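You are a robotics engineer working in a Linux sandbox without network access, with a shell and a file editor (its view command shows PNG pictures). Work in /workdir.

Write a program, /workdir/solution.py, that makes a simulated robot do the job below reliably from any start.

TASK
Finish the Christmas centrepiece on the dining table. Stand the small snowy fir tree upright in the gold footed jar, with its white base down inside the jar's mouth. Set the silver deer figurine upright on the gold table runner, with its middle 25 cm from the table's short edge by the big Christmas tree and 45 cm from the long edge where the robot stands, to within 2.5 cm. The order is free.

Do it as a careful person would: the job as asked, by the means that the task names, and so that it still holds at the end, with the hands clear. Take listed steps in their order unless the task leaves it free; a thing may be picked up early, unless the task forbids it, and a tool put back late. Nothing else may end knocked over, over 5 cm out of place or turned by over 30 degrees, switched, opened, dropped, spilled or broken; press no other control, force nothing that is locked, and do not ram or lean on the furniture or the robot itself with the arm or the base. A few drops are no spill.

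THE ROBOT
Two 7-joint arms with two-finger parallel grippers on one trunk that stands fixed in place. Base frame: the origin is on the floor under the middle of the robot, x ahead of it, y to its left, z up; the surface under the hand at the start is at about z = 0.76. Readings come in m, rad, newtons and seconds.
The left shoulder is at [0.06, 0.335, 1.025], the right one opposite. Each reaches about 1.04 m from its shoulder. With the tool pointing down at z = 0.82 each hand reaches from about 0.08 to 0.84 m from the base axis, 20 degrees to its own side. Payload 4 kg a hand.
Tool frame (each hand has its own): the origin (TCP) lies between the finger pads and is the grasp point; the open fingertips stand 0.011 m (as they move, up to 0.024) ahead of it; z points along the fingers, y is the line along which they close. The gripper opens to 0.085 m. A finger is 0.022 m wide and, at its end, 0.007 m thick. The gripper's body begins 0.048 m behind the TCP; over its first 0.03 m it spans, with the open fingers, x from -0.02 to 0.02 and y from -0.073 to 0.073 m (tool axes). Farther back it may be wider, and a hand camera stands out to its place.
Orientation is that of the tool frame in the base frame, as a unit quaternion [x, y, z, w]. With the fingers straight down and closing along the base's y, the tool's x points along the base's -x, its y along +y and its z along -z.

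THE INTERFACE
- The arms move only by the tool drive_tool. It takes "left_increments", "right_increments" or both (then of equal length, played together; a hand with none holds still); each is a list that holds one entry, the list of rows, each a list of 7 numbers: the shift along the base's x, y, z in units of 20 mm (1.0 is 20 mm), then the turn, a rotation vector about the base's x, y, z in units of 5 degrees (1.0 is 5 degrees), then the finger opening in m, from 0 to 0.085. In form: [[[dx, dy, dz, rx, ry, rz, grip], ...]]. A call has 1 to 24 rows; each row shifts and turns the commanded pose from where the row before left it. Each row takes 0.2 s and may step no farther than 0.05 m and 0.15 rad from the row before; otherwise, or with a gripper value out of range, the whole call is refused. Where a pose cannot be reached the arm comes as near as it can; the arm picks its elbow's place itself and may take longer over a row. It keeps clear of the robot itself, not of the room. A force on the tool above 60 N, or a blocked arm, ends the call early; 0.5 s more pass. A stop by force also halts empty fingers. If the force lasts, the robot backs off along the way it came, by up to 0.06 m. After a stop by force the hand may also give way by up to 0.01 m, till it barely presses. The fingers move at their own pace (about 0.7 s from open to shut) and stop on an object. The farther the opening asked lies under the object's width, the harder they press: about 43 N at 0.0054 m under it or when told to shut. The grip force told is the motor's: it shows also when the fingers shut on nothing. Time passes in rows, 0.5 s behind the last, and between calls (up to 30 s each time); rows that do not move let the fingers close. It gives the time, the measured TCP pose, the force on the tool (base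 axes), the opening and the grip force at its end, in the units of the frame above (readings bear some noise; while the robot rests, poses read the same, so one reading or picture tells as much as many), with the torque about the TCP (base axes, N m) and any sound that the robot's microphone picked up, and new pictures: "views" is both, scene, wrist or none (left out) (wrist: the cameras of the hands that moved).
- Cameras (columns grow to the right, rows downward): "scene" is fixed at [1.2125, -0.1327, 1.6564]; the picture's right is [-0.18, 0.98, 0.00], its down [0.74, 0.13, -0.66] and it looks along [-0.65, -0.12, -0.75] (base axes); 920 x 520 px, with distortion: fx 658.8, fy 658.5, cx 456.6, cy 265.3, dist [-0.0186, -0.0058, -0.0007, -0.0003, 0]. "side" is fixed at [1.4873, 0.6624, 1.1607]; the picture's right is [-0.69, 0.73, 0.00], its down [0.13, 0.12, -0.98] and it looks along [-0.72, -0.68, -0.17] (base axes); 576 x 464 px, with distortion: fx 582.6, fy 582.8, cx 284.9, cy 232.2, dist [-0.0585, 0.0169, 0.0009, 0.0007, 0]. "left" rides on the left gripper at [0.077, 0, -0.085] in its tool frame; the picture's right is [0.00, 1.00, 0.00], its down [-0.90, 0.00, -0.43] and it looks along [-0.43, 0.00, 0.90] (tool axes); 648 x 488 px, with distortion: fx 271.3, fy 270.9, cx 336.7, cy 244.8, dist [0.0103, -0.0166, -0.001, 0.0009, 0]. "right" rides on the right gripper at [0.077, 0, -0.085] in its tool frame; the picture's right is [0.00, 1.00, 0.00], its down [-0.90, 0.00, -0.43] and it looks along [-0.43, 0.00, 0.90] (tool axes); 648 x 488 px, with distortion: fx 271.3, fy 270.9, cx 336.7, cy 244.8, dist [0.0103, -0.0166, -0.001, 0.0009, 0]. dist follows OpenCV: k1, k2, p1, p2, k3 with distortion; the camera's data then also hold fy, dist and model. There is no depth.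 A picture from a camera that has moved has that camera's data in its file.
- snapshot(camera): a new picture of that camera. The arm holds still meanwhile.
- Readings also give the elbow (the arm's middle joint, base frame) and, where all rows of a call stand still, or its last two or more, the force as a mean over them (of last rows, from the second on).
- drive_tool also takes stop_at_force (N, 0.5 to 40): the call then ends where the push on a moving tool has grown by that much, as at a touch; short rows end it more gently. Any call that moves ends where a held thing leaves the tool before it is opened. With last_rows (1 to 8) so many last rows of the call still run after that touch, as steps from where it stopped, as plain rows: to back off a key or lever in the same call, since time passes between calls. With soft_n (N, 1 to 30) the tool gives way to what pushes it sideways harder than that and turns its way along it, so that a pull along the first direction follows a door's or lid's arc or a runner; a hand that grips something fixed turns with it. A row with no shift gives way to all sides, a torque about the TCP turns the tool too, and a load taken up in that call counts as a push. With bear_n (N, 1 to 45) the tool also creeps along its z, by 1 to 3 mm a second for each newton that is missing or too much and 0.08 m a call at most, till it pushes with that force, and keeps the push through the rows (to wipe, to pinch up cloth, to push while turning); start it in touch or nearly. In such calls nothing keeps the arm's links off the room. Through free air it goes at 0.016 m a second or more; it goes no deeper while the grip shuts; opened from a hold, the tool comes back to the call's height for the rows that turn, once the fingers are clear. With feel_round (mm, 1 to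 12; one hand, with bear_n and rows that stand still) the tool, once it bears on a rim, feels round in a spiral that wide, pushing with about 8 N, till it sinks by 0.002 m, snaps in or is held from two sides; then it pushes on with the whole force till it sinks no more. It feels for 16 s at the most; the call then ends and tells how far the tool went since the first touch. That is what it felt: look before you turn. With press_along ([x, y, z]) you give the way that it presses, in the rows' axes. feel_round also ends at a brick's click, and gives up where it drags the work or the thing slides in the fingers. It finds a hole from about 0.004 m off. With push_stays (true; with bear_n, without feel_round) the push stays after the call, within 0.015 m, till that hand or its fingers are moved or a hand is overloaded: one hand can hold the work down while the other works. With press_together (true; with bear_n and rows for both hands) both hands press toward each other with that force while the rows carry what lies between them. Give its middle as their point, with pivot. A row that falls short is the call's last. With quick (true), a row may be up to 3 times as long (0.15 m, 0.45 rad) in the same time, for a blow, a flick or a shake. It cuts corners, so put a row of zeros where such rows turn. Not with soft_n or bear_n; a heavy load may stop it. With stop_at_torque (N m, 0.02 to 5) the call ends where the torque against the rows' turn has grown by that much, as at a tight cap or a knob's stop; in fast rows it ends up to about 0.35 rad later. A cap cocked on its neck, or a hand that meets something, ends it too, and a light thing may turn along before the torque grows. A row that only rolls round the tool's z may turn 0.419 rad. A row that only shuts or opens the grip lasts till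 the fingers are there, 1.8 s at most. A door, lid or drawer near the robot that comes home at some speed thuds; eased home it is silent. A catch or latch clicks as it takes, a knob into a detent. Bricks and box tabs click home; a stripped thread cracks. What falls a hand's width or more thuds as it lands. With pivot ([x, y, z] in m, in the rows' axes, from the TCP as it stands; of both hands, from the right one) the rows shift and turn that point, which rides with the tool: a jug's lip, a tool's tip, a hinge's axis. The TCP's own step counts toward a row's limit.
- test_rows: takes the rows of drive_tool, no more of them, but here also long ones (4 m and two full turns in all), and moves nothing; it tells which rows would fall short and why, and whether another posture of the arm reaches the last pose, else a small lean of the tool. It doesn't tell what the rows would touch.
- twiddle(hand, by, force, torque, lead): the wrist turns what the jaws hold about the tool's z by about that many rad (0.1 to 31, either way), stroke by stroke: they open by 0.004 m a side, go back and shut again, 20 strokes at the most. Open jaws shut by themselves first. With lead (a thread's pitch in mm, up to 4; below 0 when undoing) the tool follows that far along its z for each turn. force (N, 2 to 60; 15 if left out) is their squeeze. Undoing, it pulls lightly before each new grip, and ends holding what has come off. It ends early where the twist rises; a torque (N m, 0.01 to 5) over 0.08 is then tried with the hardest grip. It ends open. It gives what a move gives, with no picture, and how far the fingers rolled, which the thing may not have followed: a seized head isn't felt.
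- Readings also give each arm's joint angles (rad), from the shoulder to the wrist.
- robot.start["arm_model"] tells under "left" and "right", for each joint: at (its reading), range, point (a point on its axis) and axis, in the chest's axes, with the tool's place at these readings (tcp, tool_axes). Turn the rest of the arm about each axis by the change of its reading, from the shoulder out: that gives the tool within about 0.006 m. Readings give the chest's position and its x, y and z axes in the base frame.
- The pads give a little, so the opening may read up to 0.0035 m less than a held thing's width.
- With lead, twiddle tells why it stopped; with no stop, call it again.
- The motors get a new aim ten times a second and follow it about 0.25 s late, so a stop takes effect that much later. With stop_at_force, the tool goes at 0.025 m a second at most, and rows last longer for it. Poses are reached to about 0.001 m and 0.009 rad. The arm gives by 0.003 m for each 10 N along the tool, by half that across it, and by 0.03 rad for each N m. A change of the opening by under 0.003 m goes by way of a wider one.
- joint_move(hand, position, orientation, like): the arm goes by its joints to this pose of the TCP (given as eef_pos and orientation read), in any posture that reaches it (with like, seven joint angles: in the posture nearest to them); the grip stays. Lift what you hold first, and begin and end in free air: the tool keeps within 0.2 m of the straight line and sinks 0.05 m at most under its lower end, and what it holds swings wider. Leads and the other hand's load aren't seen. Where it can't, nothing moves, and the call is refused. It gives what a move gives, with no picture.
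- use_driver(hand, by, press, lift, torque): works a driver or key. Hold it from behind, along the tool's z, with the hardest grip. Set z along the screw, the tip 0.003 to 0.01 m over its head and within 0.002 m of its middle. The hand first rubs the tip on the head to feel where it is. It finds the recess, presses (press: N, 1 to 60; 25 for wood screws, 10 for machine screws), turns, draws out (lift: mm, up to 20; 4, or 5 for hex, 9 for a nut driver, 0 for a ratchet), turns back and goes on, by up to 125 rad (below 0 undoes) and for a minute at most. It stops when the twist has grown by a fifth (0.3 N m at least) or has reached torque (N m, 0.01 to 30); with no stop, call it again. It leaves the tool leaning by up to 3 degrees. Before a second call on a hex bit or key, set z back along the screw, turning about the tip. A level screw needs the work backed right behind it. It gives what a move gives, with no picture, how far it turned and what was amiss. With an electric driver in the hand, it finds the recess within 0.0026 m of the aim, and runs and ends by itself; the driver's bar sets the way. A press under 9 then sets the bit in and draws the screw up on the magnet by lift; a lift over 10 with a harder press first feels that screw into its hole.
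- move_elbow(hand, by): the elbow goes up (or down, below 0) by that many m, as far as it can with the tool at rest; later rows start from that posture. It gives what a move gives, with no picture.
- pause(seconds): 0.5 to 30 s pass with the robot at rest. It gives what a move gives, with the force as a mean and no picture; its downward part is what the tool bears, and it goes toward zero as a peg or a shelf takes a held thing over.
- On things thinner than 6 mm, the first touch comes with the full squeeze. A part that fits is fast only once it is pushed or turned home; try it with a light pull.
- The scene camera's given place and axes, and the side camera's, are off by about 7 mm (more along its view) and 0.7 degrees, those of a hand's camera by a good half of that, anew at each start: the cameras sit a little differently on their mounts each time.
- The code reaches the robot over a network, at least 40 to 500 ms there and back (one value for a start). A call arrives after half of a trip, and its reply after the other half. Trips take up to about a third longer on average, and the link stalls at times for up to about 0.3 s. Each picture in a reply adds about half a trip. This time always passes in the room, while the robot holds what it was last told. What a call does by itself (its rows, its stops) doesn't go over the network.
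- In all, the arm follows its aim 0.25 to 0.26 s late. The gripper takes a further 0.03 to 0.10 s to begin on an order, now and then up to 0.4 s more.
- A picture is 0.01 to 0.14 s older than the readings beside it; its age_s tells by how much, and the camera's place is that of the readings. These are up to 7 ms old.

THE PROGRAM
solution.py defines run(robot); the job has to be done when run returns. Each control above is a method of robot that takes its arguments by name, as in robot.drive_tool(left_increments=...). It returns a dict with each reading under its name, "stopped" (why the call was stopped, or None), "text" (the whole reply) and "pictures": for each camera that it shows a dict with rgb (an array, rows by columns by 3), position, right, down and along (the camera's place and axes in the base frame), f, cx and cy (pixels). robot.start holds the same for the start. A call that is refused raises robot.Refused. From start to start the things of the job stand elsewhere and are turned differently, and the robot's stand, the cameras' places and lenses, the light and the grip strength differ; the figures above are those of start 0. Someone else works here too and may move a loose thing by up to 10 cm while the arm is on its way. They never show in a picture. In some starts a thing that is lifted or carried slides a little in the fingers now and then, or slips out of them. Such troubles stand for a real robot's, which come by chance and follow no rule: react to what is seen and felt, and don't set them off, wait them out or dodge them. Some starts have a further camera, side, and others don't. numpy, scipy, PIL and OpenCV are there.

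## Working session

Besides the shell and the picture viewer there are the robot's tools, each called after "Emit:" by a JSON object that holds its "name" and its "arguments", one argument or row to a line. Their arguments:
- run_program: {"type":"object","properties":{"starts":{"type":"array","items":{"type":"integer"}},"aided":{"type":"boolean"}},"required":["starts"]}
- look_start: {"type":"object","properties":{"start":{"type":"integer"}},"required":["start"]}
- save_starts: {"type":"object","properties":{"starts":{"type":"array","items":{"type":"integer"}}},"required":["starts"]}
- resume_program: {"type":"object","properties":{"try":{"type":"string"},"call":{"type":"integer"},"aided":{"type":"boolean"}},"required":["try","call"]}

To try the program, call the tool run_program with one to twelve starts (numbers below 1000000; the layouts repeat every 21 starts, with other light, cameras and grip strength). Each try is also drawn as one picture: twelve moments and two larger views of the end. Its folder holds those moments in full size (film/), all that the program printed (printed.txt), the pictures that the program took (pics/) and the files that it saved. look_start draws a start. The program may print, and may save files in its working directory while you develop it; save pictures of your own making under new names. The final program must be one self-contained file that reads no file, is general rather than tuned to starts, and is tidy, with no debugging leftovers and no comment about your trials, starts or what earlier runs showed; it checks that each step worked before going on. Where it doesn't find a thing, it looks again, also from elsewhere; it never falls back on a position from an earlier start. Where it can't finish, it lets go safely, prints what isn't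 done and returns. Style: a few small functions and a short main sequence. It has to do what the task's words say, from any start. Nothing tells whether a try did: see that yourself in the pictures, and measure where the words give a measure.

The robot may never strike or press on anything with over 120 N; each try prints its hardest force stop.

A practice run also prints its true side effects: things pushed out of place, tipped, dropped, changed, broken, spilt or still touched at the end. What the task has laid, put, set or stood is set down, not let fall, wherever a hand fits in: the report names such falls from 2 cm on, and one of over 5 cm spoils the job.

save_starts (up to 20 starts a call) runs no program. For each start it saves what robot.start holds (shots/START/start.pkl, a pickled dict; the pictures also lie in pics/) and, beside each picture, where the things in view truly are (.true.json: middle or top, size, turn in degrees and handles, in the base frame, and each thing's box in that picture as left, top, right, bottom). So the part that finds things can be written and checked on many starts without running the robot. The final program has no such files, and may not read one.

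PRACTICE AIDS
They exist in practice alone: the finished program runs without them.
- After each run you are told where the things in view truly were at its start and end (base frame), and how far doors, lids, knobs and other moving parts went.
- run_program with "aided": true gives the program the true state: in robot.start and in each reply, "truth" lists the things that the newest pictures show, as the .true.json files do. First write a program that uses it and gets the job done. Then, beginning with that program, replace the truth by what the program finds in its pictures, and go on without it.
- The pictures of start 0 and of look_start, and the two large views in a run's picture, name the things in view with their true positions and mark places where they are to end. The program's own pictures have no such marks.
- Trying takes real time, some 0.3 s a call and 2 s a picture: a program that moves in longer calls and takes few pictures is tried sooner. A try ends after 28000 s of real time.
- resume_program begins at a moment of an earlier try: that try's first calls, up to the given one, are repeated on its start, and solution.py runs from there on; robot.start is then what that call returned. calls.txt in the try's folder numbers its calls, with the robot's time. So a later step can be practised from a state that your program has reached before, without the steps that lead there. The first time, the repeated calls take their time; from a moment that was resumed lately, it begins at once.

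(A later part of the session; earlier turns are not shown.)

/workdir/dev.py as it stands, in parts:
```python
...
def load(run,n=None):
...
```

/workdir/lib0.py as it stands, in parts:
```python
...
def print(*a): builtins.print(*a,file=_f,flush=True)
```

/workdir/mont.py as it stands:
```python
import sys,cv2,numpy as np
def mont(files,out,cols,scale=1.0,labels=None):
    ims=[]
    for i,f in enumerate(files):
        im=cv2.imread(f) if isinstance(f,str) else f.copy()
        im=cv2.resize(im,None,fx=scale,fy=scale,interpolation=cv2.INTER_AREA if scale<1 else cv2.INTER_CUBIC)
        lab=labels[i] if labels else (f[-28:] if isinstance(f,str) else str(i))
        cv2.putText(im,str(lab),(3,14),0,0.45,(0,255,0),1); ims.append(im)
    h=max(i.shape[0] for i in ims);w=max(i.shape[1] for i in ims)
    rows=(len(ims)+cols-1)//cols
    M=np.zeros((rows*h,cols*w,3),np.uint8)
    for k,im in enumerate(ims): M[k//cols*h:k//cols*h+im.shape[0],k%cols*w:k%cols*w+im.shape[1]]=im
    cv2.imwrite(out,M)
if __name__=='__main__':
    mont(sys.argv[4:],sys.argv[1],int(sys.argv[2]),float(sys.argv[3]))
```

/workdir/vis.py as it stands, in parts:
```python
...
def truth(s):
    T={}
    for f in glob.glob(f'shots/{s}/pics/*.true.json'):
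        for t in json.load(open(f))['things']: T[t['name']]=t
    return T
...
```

View /workdir/v/a.png

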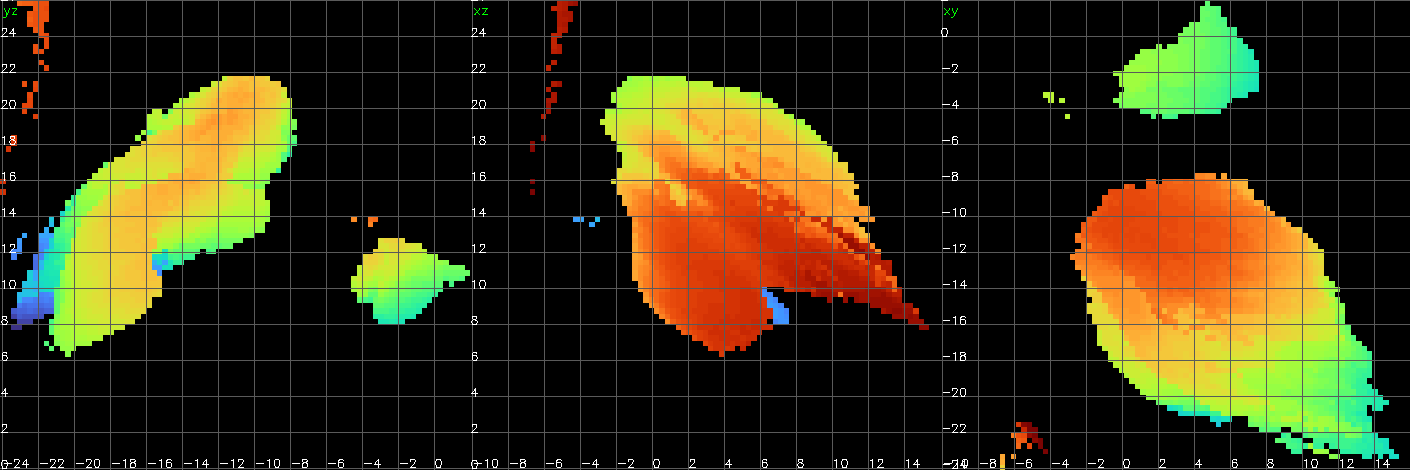

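```bash
cd /workdir && ls && ls runs | tail -30 && cat src/a_head.py src/b_shape.py src/c_models.py
```

```text
D.pkl
cams4.pkl
deerV.pkl
dev.py
ex.py
kin.py
lib0.py
mont.py
p1.py
p2.py
pics
runs
shots
solution.py
src
start0
t1.py
t2.py
t3.py
t4.py
t5.py
t6.py
t7.py
t8.py
t9.py
treeV.pkl
treecams.pkl
v
vis.py
003_start2
004_start2
005_start2
006_start15
006_start17
006_start4
006_start9
007_start15
007_start4
007_start9
008_start15
009_start5
"""Stand the small fir in the footed jar, then set the deer on the table runner."""
from itertools import combinations, product

import cv2
import numpy as np
from scipy.ndimage import map_coordinates
from scipy.optimize import least_squares
from scipy.spatial import ConvexHull, KDTree
from scipy.spatial.transform import Rotation

TABLE_Z = 0.76
OPEN = 0.085
HANDS = ("left", "right")
UP = np.array([0.0, 0.0, 1.0])


class Trouble(Exception):
    """A step did not work out."""


# ---------------------------------------------------------------- poses (4 x 4 matrices)

def pose(place=(0, 0, 0), turn=Rotation.identity()):
    matrix = np.eye(4)
    matrix[:3, :3], matrix[:3, 3] = turn.as_matrix(), place
    return matrix


def euler(axes, *degrees):
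    return Rotation.from_euler(axes, np.squeeze(degrees), degrees=True)


def pointing(place, heading, pitch, roll=0):
    """Tool pose, camera on top, that points along heading and down by pitch (degrees)."""
    return pose(place, euler("ZYZ", heading, 90 + pitch, 180 + roll))


def shifted(at, by):
    return pose(by) @ at


def placed(at, points):
    return np.asarray(points) @ at[:3, :3].T + at[:3, 3]


def nudged(at, change):
    """The pose shifted by change[:3] and turned about its origin by the vector change[3:]."""
    return pose(at[:3, 3] + change[:3], Rotation.from_rotvec(change[3:]) * Rotation.from_matrix(at[:3, :3]))


def difference(start, end):
    """The change that nudges start to end."""
    return np.r_[end[:3, 3] - start[:3, 3], Rotation.from_matrix(end[:3, :3] @ start[:3, :3].T).as_rotvec()]


def near(a, b, distance, degrees):
    change = difference(a, b)
    return np.linalg.norm(change[:3]) < distance and np.linalg.norm(change[3:]) < np.radians(degrees)


def tilt(at):
    return np.degrees(np.arccos(np.clip(at[2, 2], -1, 1)))


def unit(vectors):
    return vectors / (np.linalg.norm(vectors, axis=-1, keepdims=True) + 1e-12)


# ---------------------------------------------------------------- shapes (given in mm)

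def lathe(profile, base=(0, 0, 0), axis=UP):
    """Surface points and normals of a profile of (height, radius) turned about an axis."""
    profile = np.array(profile, float)
    length = np.r_[0, np.cumsum(np.linalg.norm(np.diff(profile, axis=0), axis=1))]
    steps = np.linspace(0, length[-1], int(length[-1] / 4) + 2)
    height, radius = (np.interp(steps, length, column)[:, None, None] for column in profile.T)
    side = unit(np.cross(axis, [0.6, 0.8, 0.1]))
    angles = np.linspace(0, 2 * np.pi, 16 + int(radius.max()) // 2, endpoint=False)[:, None]
    out = np.cos(angles) * side + np.sin(angles) * np.cross(axis, side)
    normals = unit(np.gradient(height, axis=0) * out - np.gradient(radius, axis=0) * axis)
    return (base + height * axis + radius * out).reshape(-1, 3) / 1000, normals.reshape(-1, 3)


def limb(row):
    """A rod with round ends from (x, y, z, radius) of either end."""
    (a, ra), (b, rb) = (row[:3], row[3]), (row[4:7], row[7])
    arc = np.linspace(0, np.pi / 2, 6)
    profile = np.r_[ra * np.c_[-np.cos(arc), np.sin(arc)],
                    rb * np.c_[np.sin(arc), np.cos(arc)] + [np.linalg.norm(b - a), 0]]
    return lathe(profile, a, unit(b - a))


class Shape:
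    """A thing made of convex parts. Its origin lies under its middle as it stands."""

    def __init__(self, name, limbs, grasps, base=None):
        limbs = np.array(limbs, float)
        parts = [limb(row) for row in limbs] + ([lathe(base)] if base else [])
        self.name, self.grasps = name, grasps
        self.points, self.normals = (np.concatenate(column) for column in zip(*parts))
        self.points[:, 2] = np.maximum(self.points[:, 2], 0)
        self.cuts = np.cumsum([len(points) for points, _ in parts])[:-1]
        self.core = np.concatenate([(limbs[:, :3] * (1 - t) + limbs[:, 4:7] * t) / 1000 for t in (0.4, 0.7, 1)])
        if base:
            self.core = np.r_[self.core, (parts[-1][0] - 0.008 * parts[-1][1])[::89]]
        air = self.points + 0.025 * self.normals
        air = air[(KDTree(self.points).query(air)[0] > 0.02) & (air[:, 2] > 0)]
        self.air = air[np.linspace(0, len(air) - 1, len(self.core)).astype(int)]

    def rests(self):
        """Poses on the table: upright, and lying on each large face of the hull."""
        hull = ConvexHull(self.points)
        a, b, c = self.points[hull.simplices].transpose(1, 0, 2)
        downs = [-UP]
        for normal in hull.equations[np.linalg.norm(np.cross(b - a, c - a), axis=1) > 0.002, :3]:
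            if max(normal @ down for down in downs) < 0.97:
                downs.append(normal)
        turns = [Rotation.align_vectors(-UP, down)[0] for down in downs]
        return [pose(UP * (TABLE_Z - turn.apply(self.points)[:, 2].min()), euler("z", yaw) * turn)
                for turn in turns for yaw in range(0, 360, 12)]


def mirrored(limbs):
    return limbs + [np.multiply(row, [1, -1, 1, 1] * 2) for row in limbs]


FIR = Shape(
    "fir",
    limbs=[(-22, 15, 211, 13, -48, 32, 281, 6), (-27, 13, 209, 8, -43, 1, 264, 9),
           (-9, 7, 182, 11, -9, 0, 250, 8), (-20, -3, 168, 6, -26, -22, 223, 8),
           (-13, 27, 162, 15, -30, 76, 216, 7), (-21, 21, 169, 9, -60, 56, 205, 8),
           (-8, 26, 164, 12, 8, 56, 205, 7), (-29, 9, 117, 11, -102, 1, 176, 8),
           (-27, 7, 131, 11, -79, 29, 162, 7), (-28, 12, 108, 10, -93, 49, 122, 6),
           (-31, 22, 114, 9, -67, 72, 146, 7), (-10, 29, 108, 10, -51, 89, 119, 7),
           (15, 26, 116, 10, 29, 104, 171, 5), (6, -5, 120, 12, 34, -10, 186, 8),
           (-1, -26, 116, 5, -16, -89, 181, 12), (-7, -34, 114, 6, -68, -80, 179, 7),
           (0, -16, 121, 13, -12, -47, 177, 8), (-5, 11, 110, 12, -26, 17, 209, 10),
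           (1, -10, 112, 11, 29, -36, 156, 9), (7, 9, 109, 8, 23, 31, 167, 8)],
    base=[(0, 0), (0, 29), (4, 37), (12, 46), (24, 51.5), (45, 53.7), (92, 55.7), (106, 42), (116, 0)],
    grasps=[])
DEER = Shape(
    "deer",
    limbs=[(33, 0, 28, 35, -62, 0, 30, 33), (43, 0, 43, 24, 44, 0, 115, 14),
           (44, 0, 133, 19, 79, 0, 163, 7), (-86, 0, 48, 10, -94, 0, 58, 5)]
    + mirrored([(-30, 24, 21, 25, -53, 11, 24, 38), (30, 16, 43, 22, 40, 14, 24, 26),
                (44, 30, 10, 14, 94, 29, 12, 7), (-68, 38, 9, 11, 6, 50, 8, 6),
                (32, 11, 147, 4, -19, 35, 132, 4), (-19, 35, 132, 4, -61, 36, 147, 3)]),
    grasps=[pointing((0.047, 0, 0.118), 180, 80)])
RIM_Z, RIM_RADIUS, JAR_FLOOR_Z = TABLE_Z + 0.135, 0.061, TABLE_Z + 0.043
```

```bash
cd /workdir && cat src/d_see.py && cat dev.py && cat t9.py
```

```text
# ---------------------------------------------------------------- pictures

def tool_pose(readings, hand):
    return pose(readings[hand + "_eef_pos"], Rotation.from_quat(readings[hand + "_orientation"]))


def gripper_parts(readings, hand):
    """Corners of boxes that cover a gripper."""
    half = readings[hand + "_finger_gap"] / 2
    boxes = [((-0.04, 0.04), (-0.045, 0.045), (-0.09, -0.062))]
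    for side in (-1, 1):
        boxes.append(((-0.014, 0.014), (side * (half - 0.003), side * (half + 0.013)), (-0.04, 0.027 - 0.25 * half)))
        boxes.append(((-0.023, 0.023), (side * (half - 0.012), side * (half + 0.043)), (-0.09, -0.022 - 0.25 * half)))
    return [placed(tool_pose(readings, hand), list(product(*box))) for box in boxes]


def sample(image, pixels):
    return map_coordinates(image, [pixels[..., 1], pixels[..., 0]], order=1, output=np.float32)


class View:
    """A hand camera's picture. Wood, runner and gold are warm in it; fir and deer are not."""

    def __init__(self, picture, readings, mount):
        self.rgb, self.dist = picture["rgb"], np.array(picture.get("dist", np.zeros(5)), float)
        self.lens = np.array([[picture["f"], 0, picture["cx"]],
                              [0, picture.get("fy", picture["f"]), picture["cy"]], [0, 0, 1]])
        axes = np.column_stack([picture["right"], picture["down"], picture["along"]])
        self.camera = pose(picture["position"], Rotation.from_matrix(axes)) @ mount
        red, green, blue = cv2.split(np.log(cv2.GaussianBlur(self.rgb.astype(np.float32), (0, 0), 0.8) + 25))
        self.warmth, self.light = np.minimum(red - blue, 0.6), np.exp(green / 2) / 16
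        self.free = 1 - self.covered([part for hand in HANDS for part in gripper_parts(readings, hand)])

    def project(self, points):
        local = (points - self.camera[:3, 3]) @ self.camera[:3, :3]
        x, y = (local[..., i] / np.maximum(local[..., 2], 0.002) for i in (0, 1))
        k1, k2, p1, p2, k3 = self.dist
        r = np.minimum(x * x + y * y, 3)
        gain = 1 + r * (k1 + r * (k2 + r * k3)) + np.clip(2 * p1 * y + 2 * p2 * x, -0.1, 0.1)
        return np.stack([x * gain + p2 * r, y * gain + p1 * r], -1) * np.diag(self.lens)[:2] + self.lens[:2, 2]

    def covered(self, parts):
        """Mask of the pixels that these convex parts cover."""
        mask = np.zeros(self.rgb.shape[:2], np.uint8)
        for points in parts:
            if ((points - self.camera[:3, 3]) @ self.camera[:3, 2]).max() > 0:
                cv2.fillConvexPoly(mask, cv2.convexHull(self.project(points).round().astype(np.int32)), 1)
        return mask

    def features(self):
        """Rays (camera axes) and descriptors of the picture's key points."""
        grey = cv2.cvtColor(self.rgb, cv2.COLOR_RGB2GRAY)
        sift = cv2.SIFT_create(contrastThreshold=0.02, enable_precise_upscale=True)
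        keys, descriptors = sift.detectAndCompute(grey, cv2.erode(self.free, np.ones((41, 41))))
        flat = cv2.undistortPoints(np.array([key.pt for key in keys]), self.lens, self.dist)[:, 0]
        return unit(np.c_[flat, np.ones(len(flat))]), descriptors

    def coolness(self):
        """How much less warm each pixel is than its surroundings, from -1 to 1."""
        free = self.free.astype(np.float32)
        around = cv2.GaussianBlur(self.warmth * free, (0, 0), 40) / (cv2.GaussianBlur(free, (0, 0), 40) + 1e-6)
        return np.tanh((around - self.warmth - 0.03) / 0.1) * free


def calibrate(views):
    """The camera's error on its mount: that for which rays to matched key points meet."""
    pairs = []
    for (a, rays_a, marks_a), (b, rays_b, marks_b) in combinations([(v.camera, *v.features()) for v in views], 2):
        matches = [best for best, other in cv2.BFMatcher().knnMatch(marks_a, marks_b, k=2)
                   if best.distance < 0.7 * other.distance]
        pairs.append((a, rays_a[[m.queryIdx for m in matches]], b, rays_b[[m.trainIdx for m in matches]]))

    def misses(change):
        mount, angles = nudged(pose(), change), []
        for a, rays_a, b, rays_b in pairs:
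            a, b = a @ mount, b @ mount
            rays_a, rays_b, line = rays_a @ a[:3, :3].T, rays_b @ b[:3, :3].T, b[:3, 3] - a[:3, 3]
            plane_a, plane_b = np.cross(line, rays_a), np.cross(line, rays_b)
            angles.append((plane_a * rays_b).sum(1) / np.sqrt((plane_a ** 2 + plane_b ** 2).sum(1)))
        return np.concatenate(angles + [0.1 * change]) * 1000

    change = np.zeros(6)
    for spread in (7, 1.5):
        change = least_squares(misses, change, loss="cauchy", f_scale=spread, x_scale=0.005).x
    if (abs(misses(change)) < 2).sum() < 100 or abs(change).max() > 0.03:
        raise Trouble("a hand camera could not be calibrated")
    return nudged(pose(), change)


# ---------------------------------------------------------------- finding things

def outline(shape, at, view):
    """Surface points on the shape's visible outline, their pixels and the outward directions there."""
    points, normals = placed(at, shape.points), shape.normals @ at[:3, :3].T
    clear = view.free * (1 - view.covered(np.split(points, shape.cuts)))
    index = np.flatnonzero(abs((unit(points - view.camera[:3, 3]) * normals).sum(1)) < 0.17)
    pixels = view.project(points[index])
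    out = unit(view.project(points[index] + 0.001 * normals[index]) - pixels)
    seen = sample(clear, pixels + 2.5 * out) * sample(clear, pixels + 5 * out) * sample(view.free, pixels - 4 * out) > 0.9
    return index[seen], pixels[seen], out[seen]


def edges(view, pixels, out, reach):
    """Where an edge from cool to warm crosses each outward line, and how clear it is (0 to 1)."""
    offsets = np.linspace(-reach, reach, 25)
    line = pixels[:, None] + offsets[:, None] * out[:, None]
    warmer, lighter = (sample(image, line + 1.5 * out[:, None]) - sample(image, line - 1.5 * out[:, None])
                       for image in (view.warmth, view.light))
    contrast = np.maximum(warmer + 0.5 * abs(lighter), 0)
    best = (contrast * np.exp(-(offsets / reach) ** 2)).argmax(1)
    rows = np.arange(len(pixels))
    return line[rows, best], np.minimum(contrast[rows, best] / 0.15, 1)


def fit(shape, at, views, reaches=(12, 9, 6, 4, 4, 3, 3)):
    """Pull the shape's outline onto the pictures' edges. Gives the pose and the share that fits."""
    for reach in reaches:
        slopes, gaps, weights = [], [], []
        for view in views:
            index, pixels, out = outline(shape, at, view)
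            found, clearness = edges(view, pixels, out, reach)
            moves = [view.project(placed(nudged(at, step), shape.points[index])) - pixels for step in np.eye(6) * 1e-4]
            slopes.append((np.array(moves) * out).sum(2).T / 1e-4)
            gaps.append(((found - pixels) * out).sum(1))
            weights.append(clearness ** 2)
        slopes, gaps, weights = map(np.concatenate, (slopes, gaps, weights))
        change = np.zeros(6)
        for _ in range(4):
            weighted = slopes.T * weights / (1 + ((gaps - slopes @ change) * 3 / reach) ** 2)
            change = np.linalg.solve(weighted @ slopes + np.diag([1e5] * 3 + [1e3] * 3), weighted @ gaps)
        at = nudged(at, change)
    return at, (weights * (abs(gaps) < 1.6)).sum() / max(len(gaps), 300)


def locate(shape, views, guesses, span):
    """Best fit among the guessed poses, each tried at all shifts up to span along x, y and z."""
    cell = 0.008
    cores = np.array([placed(guess, np.r_[shape.core, shape.air]) for guess in guesses])
    low, high = cores.min((0, 1)) - span - cell, cores.max((0, 1)) + span + 2 * cell
    grid = np.stack(np.meshgrid(*map(np.arange, low, high, [cell] * 3), indexing="ij"), -1)
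    cool, seen = sum(np.array([sample(image, pixels) for image in (view.coolness(), view.free)])
                     for view in views for pixels in [view.project(grid)])
    volume = cool / (seen + 0.5)
    signs = np.repeat(np.float32([1, -0.6]), len(shape.core))
    strides = np.array(volume.strides) // volume.itemsize
    shifts = np.array(list(product(*(range(-int(s / cell), int(s / cell) + 1) for s in span))))
    ranked = []
    for guess, core in zip(guesses, cores):
        scores = signs @ volume.take((((core - low) / cell).round().astype(int) @ strides)[:, None] + shifts @ strides)
        ranked.append((scores.max(), shifted(guess, shifts[scores.argmax()] * cell)))
    starts = []
    for _, at in sorted(ranked, key=lambda entry: -entry[0]):
        if len(starts) < 5 and not any(near(at, other, 0.03, 20) for other in starts):
            starts.append(at)
    return max((fit(shape, at, views) for at in starts), key=lambda result: result[1])


import glob,pickle,time,sys
for f in sorted(glob.glob('/workdir/src/[a-y]_*.py')): exec(compile(open(f).read(),f,'exec'))
from mont import mont
from vis import truth
np.set_printoptions(precision=1,suppress=True,linewidth=170)
def truepose(t):
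    at=pose([*t['centre'][:2],TABLE_Z],euler('z',t['yaw']))
    return at@pose([.027,-.004,0]) if 'fir' in t['name'] else at
def load(run,n=None):
    L=[l for l in pickle.load(open(run+'/log.pkl','rb')) if l['cam'] in HANDS]; M={}
    for h in HANDS:
        vs=[]
        for l in L:
            if l['cam']==h:
                v=View(l['pic'],l['now'],pose())
                if all(np.linalg.norm(v.camera[:3,3]-u.camera[:3,3])>.03 for u in vs): vs.append(v)
        M[h]=calibrate(vs[:n])
    out=[]
    for l in L:
        v=View(l['pic'],l['now'],M[l['cam']]); v.tag=l['tag'];v.hand=l['cam'];v.truth=l.get('truth');v.now=l['now']; out.append(v)
    return out
def overlay(v,items,crop=None,S=1):
    im=v.rgb[...,::-1].copy(); im[v.free==0]=im[v.free==0]//2+np.uint8([60,0,0])
    pts=[outline(s,a,v)[1] for s,a in items]; o=np.zeros(2)
    if crop:
        q=v.project(placed(items[0][1],items[0][0].points)).clip(0,[648,488]); c=(q.min(0)+q.max(0))/2; half=max((q.max(0)-q.min(0)).max()/2+10,40); o=c-half; S=crop/2/half
        im=cv2.warpAffine(im,np.array([[S,0,-o[0]*S],[0,S,-o[1]*S]]),(crop,crop),flags=cv2.INTER_CUBIC)
    for p,col in zip(pts,[(0,0,255),(255,0,0),(0,255,0)]):
        for u in ((p-o)*S).round().astype(int): cv2.circle(im,tuple(map(int,u)),1 if crop else 0,col,-1)
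    return im
def err(a,b):
    d=difference(a,b); return np.r_[d[:3]*1000,np.degrees(d[3:])]
from dev import *
from t2 import draw
D=pickle.load(open('D.pkl','rb'))
def jarxy(s):
    c=truth(s)['table runner']['own_corners'][3]; return np.array([round(c[0]-.177,2),c[1]-.45,0])
for s,V in D.items():
    T=truth(s); S=[v for v in V if v.tag=='survey']
    if not S: continue
    for sh,n in((FIR,'small snowy fir tree'),(DEER,'deer figurine')):
        t0=time.time(); G=[shifted(g,[.5,0,0]) for g in sh.rests()]
        at,q=locate(sh,S,G,np.array([.3,.45,0])); print(s,sh.name,len(G),err(truepose(T[n]),at),round(q,2),round(time.time()-t0,1))
res=.003;g=[np.arange(-.1,.16,res),np.arange(-.24,.02,res),np.arange(0,.26,res)]
P=np.stack(np.meshgrid(*g,indexing='ij'),-1)+[0,0,.76];n=0;m=0
for s,V in D.items():
    for v in V:
        uv=v.project(P+jarxy(s)); f=v.rgb.astype(float); bg=((f[...,0]-f[...,1]>8)&(f[...,0]>90))|(f[...,0]>170)
        n=n+sample(bg*v.free,uv); m=m+sample(v.free,uv)
mont(draw(n/m<.2,g,res,1800),'v/a.png',3,labels=['yz','xz','xy'])
a=np.linspace(0,2*np.pi,120,endpoint=False);ring=np.c_[np.cos(a),np.sin(a),0*a]
np.set_printoptions(precision=2)
for z in(.890,.892,.894,.896,.898):
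    row=[]
    for r in np.arange(.056,.0641,.001):
        tot=[]
        for s,V in D.items():
            for v in V:
                p=v.project(ring*r+jarxy(s)+[0,0,z]); t=unit(np.roll(p,1,0)-np.roll(p,-1,0))[:,::-1]*[1,-1]
                if sample(v.free,p).min()>.9: tot.append(np.minimum(abs(sample(v.light,p+t)-sample(v.light,p-t))/.1,1).mean())
        row.append(np.mean(tot))
    print(z,np.array(row))
```

```bash
cd /workdir && cat lib0.py && cat p2.py && cat kin.py && cat mont.py && cat vis.py
```

```text
import numpy as np, cv2, pickle
from scipy.spatial.transform import Rotation as Rot
def tool_axes(heading,pitch,over=False):
    """heading/pitch in deg of the pointing direction; over: camera on the upper/far side"""
    h,p=np.radians([heading,pitch])
    z=np.array([np.cos(h)*np.cos(p),np.sin(h)*np.cos(p),-np.sin(p)])
    y=np.array([-np.sin(h),np.cos(h),0.])*(-1 if over else 1)
    return Rot.from_matrix(np.column_stack([np.cross(y,z),y,z]))
class Bot:
    def __init__(s,robot):
        s.r=robot; s.now=robot.start; s.grip={'left':.085,'right':.085}; s.log=[]
    def pose(s,h): return np.array(s.now[h+'_eef_pos']),Rot.from_quat(s.now[h+'_orientation'])
    def go(s,h,pos=None,rot=None,grip=None,step=.04,turn=.14,**kw):
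        p,r=s.pose(h)
        pos=p if pos is None else np.array(pos,float); rot=r if rot is None else rot
        if grip is not None: s.grip[h]=grip
        d=pos-p; w=(rot*r.inv()).as_rotvec()
        n=int(max(1,np.ceil(np.linalg.norm(d)/step),np.ceil(np.linalg.norm(w)/turn)))
        row=[*map(float,d/n/.02),*map(float,np.degrees(w)/n/5),s.grip[h]]
        while n>0:
            s.now=s.r.drive_tool(**{h+'_increments':[[row]*min(n,24)]},**kw); n-=24
            if s.now['stopped']: print('STOP',s.now['stopped']); break
        p,r=s.pose(h)
        print(h,'t',s.now['t'],'to',pos.round(3),'err',(p-pos).round(4),round(np.degrees((rot*r.inv()).magnitude()),1),'F',s.now[h+'_ft_force'],'T',s.now[h+'_torque'],'gap',s.now[h+'_finger_gap'],s.now[h+'_grip_force'],'q',s.now[h+'_joint angles'])
    def snap(s,c,tag=''):
        r=s.r.snapshot(camera=c); pic=r['pictures'][c]
        s.log.append(dict(tag=tag,cam=c,pic=pic,truth=r.get('truth'),now={k:v for k,v in s.now.items() if k not in('pictures','truth')}))
        return pic
    def save(s): pickle.dump(s.log,open('log.pkl','wb'))
    def jm(s,h,pos,rot,like):
        try: s.now=s.r.joint_move(hand=h,position=list(map(float,pos)),orientation=rot.as_quat().tolist(),like=like)
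        except s.r.Refused as e: print('REFUSED',e); return
        p,r=s.pose(h)
        print(h,'JM t',s.now['t'],s.now['stopped'],'to',pos,'err',(p-pos).round(4),round(np.degrees((rot*r.inv()).magnitude()),1),'q',s.now[h+'_joint angles'])
_f=open('out.txt','w')
import builtins
def print(*a): builtins.print(*a,file=_f,flush=True)
def run(robot):
    b=Bot(robot)
    def tr(tag):
        b.snap('right',tag); return [t for t in b.log[-1]['truth'] if t['name'].startswith('deer')][0]
    def mf():
        b.now=robot.pause(seconds=3); return np.array(b.now['left_mean force'])
    for h in('left','right'):
        p,r=b.pose(h); b.go(h,[p[0],p[1],1.16])
    b.jm('left',[.45,.2,1.17],tool_axes(90,90,0),[0.18,0.25,-0.2,1.18,0.05,1.72,1.21])
    b.jm('right',[.62,-.06,1.13],tool_axes(110,45,1),[-0.3,0.8,-0.3,.9,-0.71,1.7,1.9])
    for pitch,fw,z in((90,.047,.125),(90,.047,.115),(78,.047,.125),(78,.047,.115),(78,.052,.13),(65,.047,.12),(65,.042,.11),(50,.042,.105),(78,.042,.105),(90,.044,.105)):
        t=tr('rest')
        for _ in range(2):
            g=np.array([*t['centre'][:2],.76])+Rot.from_euler('z',t['yaw'],degrees=True).apply([fw,0,z]); R=tool_axes(t['yaw']+180,pitch,0)
            b.go('left',g-R.apply([0,0,.1]),R); t=tr('pre')
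        b.snap('left','pre'); f0=mf()
        b.go('left',g,step=.01,stop_at_force=4); t1=tr('open'); e=b.pose('left')[0]-g;b.snap('left','open')
        b.go('left',grip=0); gap=b.now['left_finger_gap']
        b.go('left',g+[0,0,.05],step=.01); t2=tr('held'); f1=mf(); b.snap('left','held')
        b.go('left',[.52,.1,g[2]+.05],step=.02);b.go('left',[.45,.15,g[2]+.05],tool_axes(90,pitch,0),step=.02); b.now=robot.pause(seconds=10); t3=tr('held')
        print('##',pitch,fw,z,'short',e.round(3),'open',(np.array(t1['centre'])-t['centre']).round(3),'tilt',t2['tilt'],t3['tilt'],'dyaw',t2['yaw']-t['yaw'],(np.array(t2['centre'])-t['centre']-[0,0,.05]).round(3),'gap',gap,b.now['left_finger_gap'],b.now['left_grip_force'],'w',(f1-f0).round(1))
        b.go('left',[.45,.15,g[2]-.005],step=.005,stop_at_force=6)
        b.go('left',grip=.085)
        b.go('left',b.pose('left')[0]-R.apply([0,0,.1]),step=.02)
    b.save()
import numpy as np,pickle
from scipy.spatial.transform import Rotation as Rot
from scipy.optimize import least_squares
AM=pickle.load(open('/workdir/shots/0/start.pkl','rb'))['arm_model']
def fk(h,q):
    m=AM[h];R=np.eye(3);t=np.zeros(3);pts=[]
    for a,p,ax,qq in zip(m['at'],m['point'],m['axis'],q):
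        p=np.array(p);pts.append(R@p+t+[0,0,1.0248]); r=Rot.from_rotvec(np.array(ax)*(qq-a)).as_matrix(); t=t+R@(p-r@p);R=R@r
    return R@m['tcp']+t+[0,0,1.0248],Rot.from_matrix(R@np.array(m['tool_axes']).T),np.array(pts)
def ik(h,pos,rot,q0):
    lo,hi=np.array(AM[h]['range']).T
    def f(q):
        p,r,_=fk(h,q); return np.r_[p-pos,.3*(r*rot.inv()).as_rotvec(),.002*(q-q0)]
    s=least_squares(f,np.clip(q0,lo+.01,hi-.01),bounds=(lo,hi)); return s.x,np.linalg.norm(s.fun[:6])
import sys,cv2,numpy as np
def mont(files,out,cols,scale=1.0,labels=None):
    ims=[]
    for i,f in enumerate(files):
        im=cv2.imread(f) if isinstance(f,str) else f.copy()
        im=cv2.resize(im,None,fx=scale,fy=scale,interpolation=cv2.INTER_AREA if scale<1 else cv2.INTER_CUBIC)
        lab=labels[i] if labels else (f[-28:] if isinstance(f,str) else str(i))
        cv2.putText(im,str(lab),(3,14),0,0.45,(0,255,0),1); ims.append(im)
    h=max(i.shape[0] for i in ims);w=max(i.shape[1] for i in ims)
    rows=(len(ims)+cols-1)//cols
    M=np.zeros((rows*h,cols*w,3),np.uint8)
    for k,im in enumerate(ims): M[k//cols*h:k//cols*h+im.shape[0],k%cols*w:k%cols*w+im.shape[1]]=im
    cv2.imwrite(out,M)
if __name__=='__main__':
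    mont(sys.argv[4:],sys.argv[1],int(sys.argv[2]),float(sys.argv[3]))
import numpy as np,cv2,pickle,itertools
from scipy.spatial.transform import Rotation as Rot
from scipy.optimize import least_squares
class Cam:
    def __init__(s,pic,mount=np.zeros(6)):
        s.rgb=pic['rgb']; s.K=np.array([[pic['f'],0,pic['cx']],[0,pic.get('fy',pic['f']),pic['cy']],[0,0,1.]]); s.dist=np.array(pic.get('dist',np.zeros(5)),float)
        s.R0=Rot.from_matrix(np.column_stack([pic['right'],pic['down'],pic['along']])).as_matrix(); s.p0=np.array(pic['position']); s.set(mount)
    def set(s,m):
        s.p=s.p0+s.R0@m[:3]; s.R=s.R0@Rot.from_rotvec(m[3:]).as_matrix(); return s
    def proj(s,P):
        q=(np.asarray(P)-s.p)@s.R; z=np.maximum(q[...,2],1e-3); x=q[...,0]/z;y=q[...,1]/z; r=np.minimum(x*x+y*y,2.6)
        k1,k2,p1,p2,k3=s.dist; g=1+r*(k1+r*(k2+r*k3))
        return np.stack([(x*g+2*p1*x*y+p2*(r+2*x*x))*s.K[0,0]+s.K[0,2],(y*g+p1*(r+2*y*y)+2*p2*x*y)*s.K[1,1]+s.K[1,2]],-1)
    def local(s,uv):
        n=cv2.undistortPointsIter(np.array(uv,float).reshape(-1,1,2),s.K,s.dist,None,None,(3,30,1e-6)).reshape(-1,2)
        d=np.c_[n,np.ones(len(n))]; return d/np.linalg.norm(d,axis=1)[:,None]
    def rays(s,uv): return s.local(uv)@s.R.T
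    def onz(s,uv,z):
        d=s.rays(uv); return s.p+d*((z-s.p[2])/d[:,2])[:,None]
def fmask():
    m=np.ones((488,648),np.uint8)
    cv2.fillPoly(m,[np.array([[0,420],[50,375],[140,365],[200,285],[258,285],[258,350],[225,430],[450,430],[425,340],[425,285],[485,285],[540,365],[648,385],[648,488],[0,488]])],0)
    return m
def ortho(c,x0,x1,y0,y1,z,res):
    X,Y=np.meshgrid(np.arange(x1,x0,-res),np.arange(y1,y0,-res),indexing='ij')
    P=np.stack([X,Y,X*0+z],-1); uv=c.proj(P).astype(np.float32)
    return cv2.remap(c.rgb,uv[...,0],uv[...,1],cv2.INTER_LINEAR),P,uv
def calib(cams,verbose=True):
    sift=cv2.SIFT_create(contrastThreshold=.02); F=[]
    for c in cams:
        k,d=sift.detectAndCompute(cv2.cvtColor(c.rgb,cv2.COLOR_RGB2GRAY),fmask()); F.append((c.local([np.array(p.pt)-.25 for p in k]),d))
    M=[]
    for i,j in itertools.combinations(range(len(cams)),2):
        if np.linalg.norm(cams[i].p0-cams[j].p0)<.04: continue
        m=[a for a,b in cv2.BFMatcher().knnMatch(F[i][1],F[j][1],k=2) if a.distance<.7*b.distance]
        if len(m)>8: M.append((i,j,F[i][0][[a.queryIdx for a in m]],F[j][0][[a.trainIdx for a in m]]))
    def res(m):
        for c in cams:c.set(m)
        out=[]
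        for i,j,a,b in M:
            a=a@cams[i].R.T;b=b@cams[j].R.T;t=cams[j].p-cams[i].p
            na=np.cross(t,a);nb=np.cross(t,b)
            out.append(271*(na*b).sum(1)/np.sqrt((na**2).sum(1)+(nb**2).sum(1)))
        return np.concatenate(out)
    m=np.zeros(6)
    for sc in(2,.4): m=least_squares(res,m,loss='cauchy',f_scale=sc,x_scale=.005).x
    r=res(m)
    if verbose: print('n',len(r),'med',np.median(abs(r)).round(3),'was',np.median(abs(res(0*m))).round(3),'mm',(m[:3]*1e3).round(1),'deg',np.degrees(m[3:]).round(2))
    res(m); return m
import json,glob
def truth(s):
    T={}
    for f in glob.glob(f'shots/{s}/pics/*.true.json'):
        for t in json.load(open(f))['things']: T[t['name']]=t
    return T
def elev(c,c0,half,h,u=None,S=2000,gain=1):
    c0=np.array([c0[0],c0[1],.76])
    if u is None:
        d=c0-c.p; u=np.array([d[1],-d[0],0]); u/=np.linalg.norm(u)
    A,Z=np.meshgrid(np.arange(-half,half,1/S),np.arange(h,-.03,-1/S))
    uv=c.proj(c0+A[...,None]*np.array(u)+Z[...,None]*np.array([0,0,1.])).astype(np.float32)
    im=cv2.remap(c.rgb[...,::-1],uv[...,0],uv[...,1],cv2.INTER_CUBIC); im=(255*(im/255.)**(1/gain)).astype(np.uint8); ov=im.copy()
    for t in np.arange(-.3,.5,.02):
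        x=int((t+half)*S);y=int((h-t)*S)
        cv2.line(ov,(x,0),(x,3000),(255,255,0));cv2.line(ov,(0,y),(3000,y),(255,255,0))
    im=cv2.addWeighted(im,.75,ov,.25,0)
    for t in np.arange(-.3,.5,.02):
        x=int((t+half)*S);y=int((h-t)*S)
        cv2.putText(im,'%d'%round(t*100),(x,im.shape[0]-3),0,.4,(0,0,255));cv2.putText(im,'%d'%round(t*100),(0,y),0,.4,(0,0,255))
    return im
```

View /workdir/start0/pics/000_scene.png

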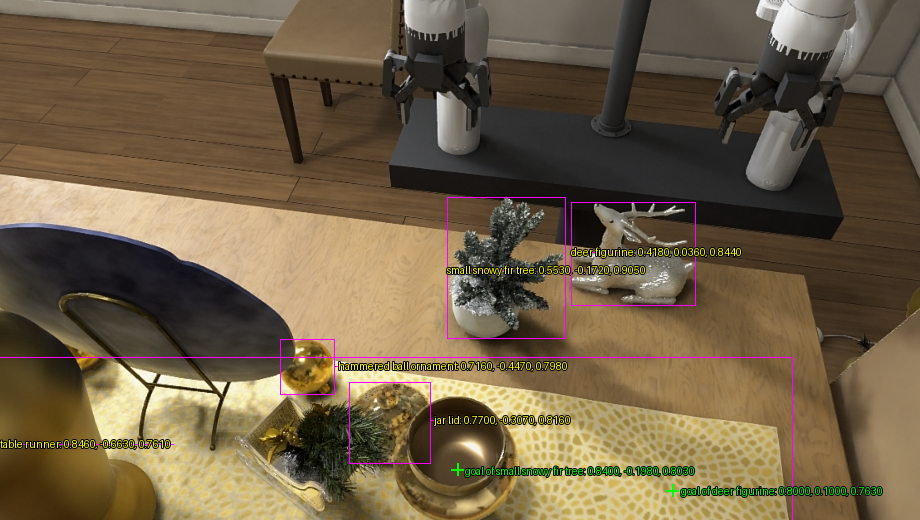

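```bash
cd /workdir && python -c "
from dev import *
D=pickle.load(open('D.pkl','rb'))
S=[v for v in D[15] if v.tag=='survey']
mont([v.rgb[...,::-1] for v in S],'v/a.png',4,.7,labels=[v.hand+str(i) for i,v in enumerate(S)])
import json
for k,t in truth(0).items(): print(json.dumps(t)[:330])
"
```

```text
{"name": "small snowy fir tree", "centre": [0.553, -0.172, 0.905], "size": [0.172, 0.217, 0.29], "yaw": -90.0, "tilt": 0, "foot_top_z": [0.76, 1.05], "box": [-41, 220, 162, 429]}
{"name": "jar", "top": [0.84, -0.198, 0.803], "size": [0.073, 0.073], "yaw": -90.0}
{"name": "deer figurine", "centre": [0.418, 0.036, 0.844], "size": [0.2, 0.11, 0.167], "yaw": -90.0, "tilt": 0, "foot_top_z": [0.76, 0.927], "box": [130, 122, 327, 225]}
{"name": "table runner", "centre": [0.846, -0.663, 0.761], "corners": [[1.017, -1.579, 0.761], [1.017, 0.252, 0.761], [0.673, 0.255, 0.761], [0.672, -1.577, 0.761]], "top_z": 0.761, "own_corners": [[0.673, 0.255, 0.761], [0.672, -1.577, 0.761], [1.017, -1.579, 0.761], [1.017, 0.252, 0.761]], "lies_open": 1.0, "box": [-62, 295, 3
{"name": "glitter bauble", "centre": [0.496, 0.463, 1.035], "size": [0.072, 0.072, 0.116], "yaw": -11.0, "tilt": 0, "foot_top_z": [0.977, 1.093], "box": [657, 264, 741, 358]}
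{"name": "hammered ball ornament", "centre": [0.716, -0.447, 0.798], "size": [0.08, 0.08, 0.09], "yaw": -120.0, "tilt": 133, "foot_top_z": [0.738, 0.858], "box": [-10, 323, 10, 350]}
{"name": "jar lid", "centre": [0.77, -0.307, 0.816], "size": [0.129, 0.129, 0.107], "yaw": -50.0, "tilt": 0, "foot_top_z": [0.762, 0.869], "box": [68, 320, 143, 390]}
```

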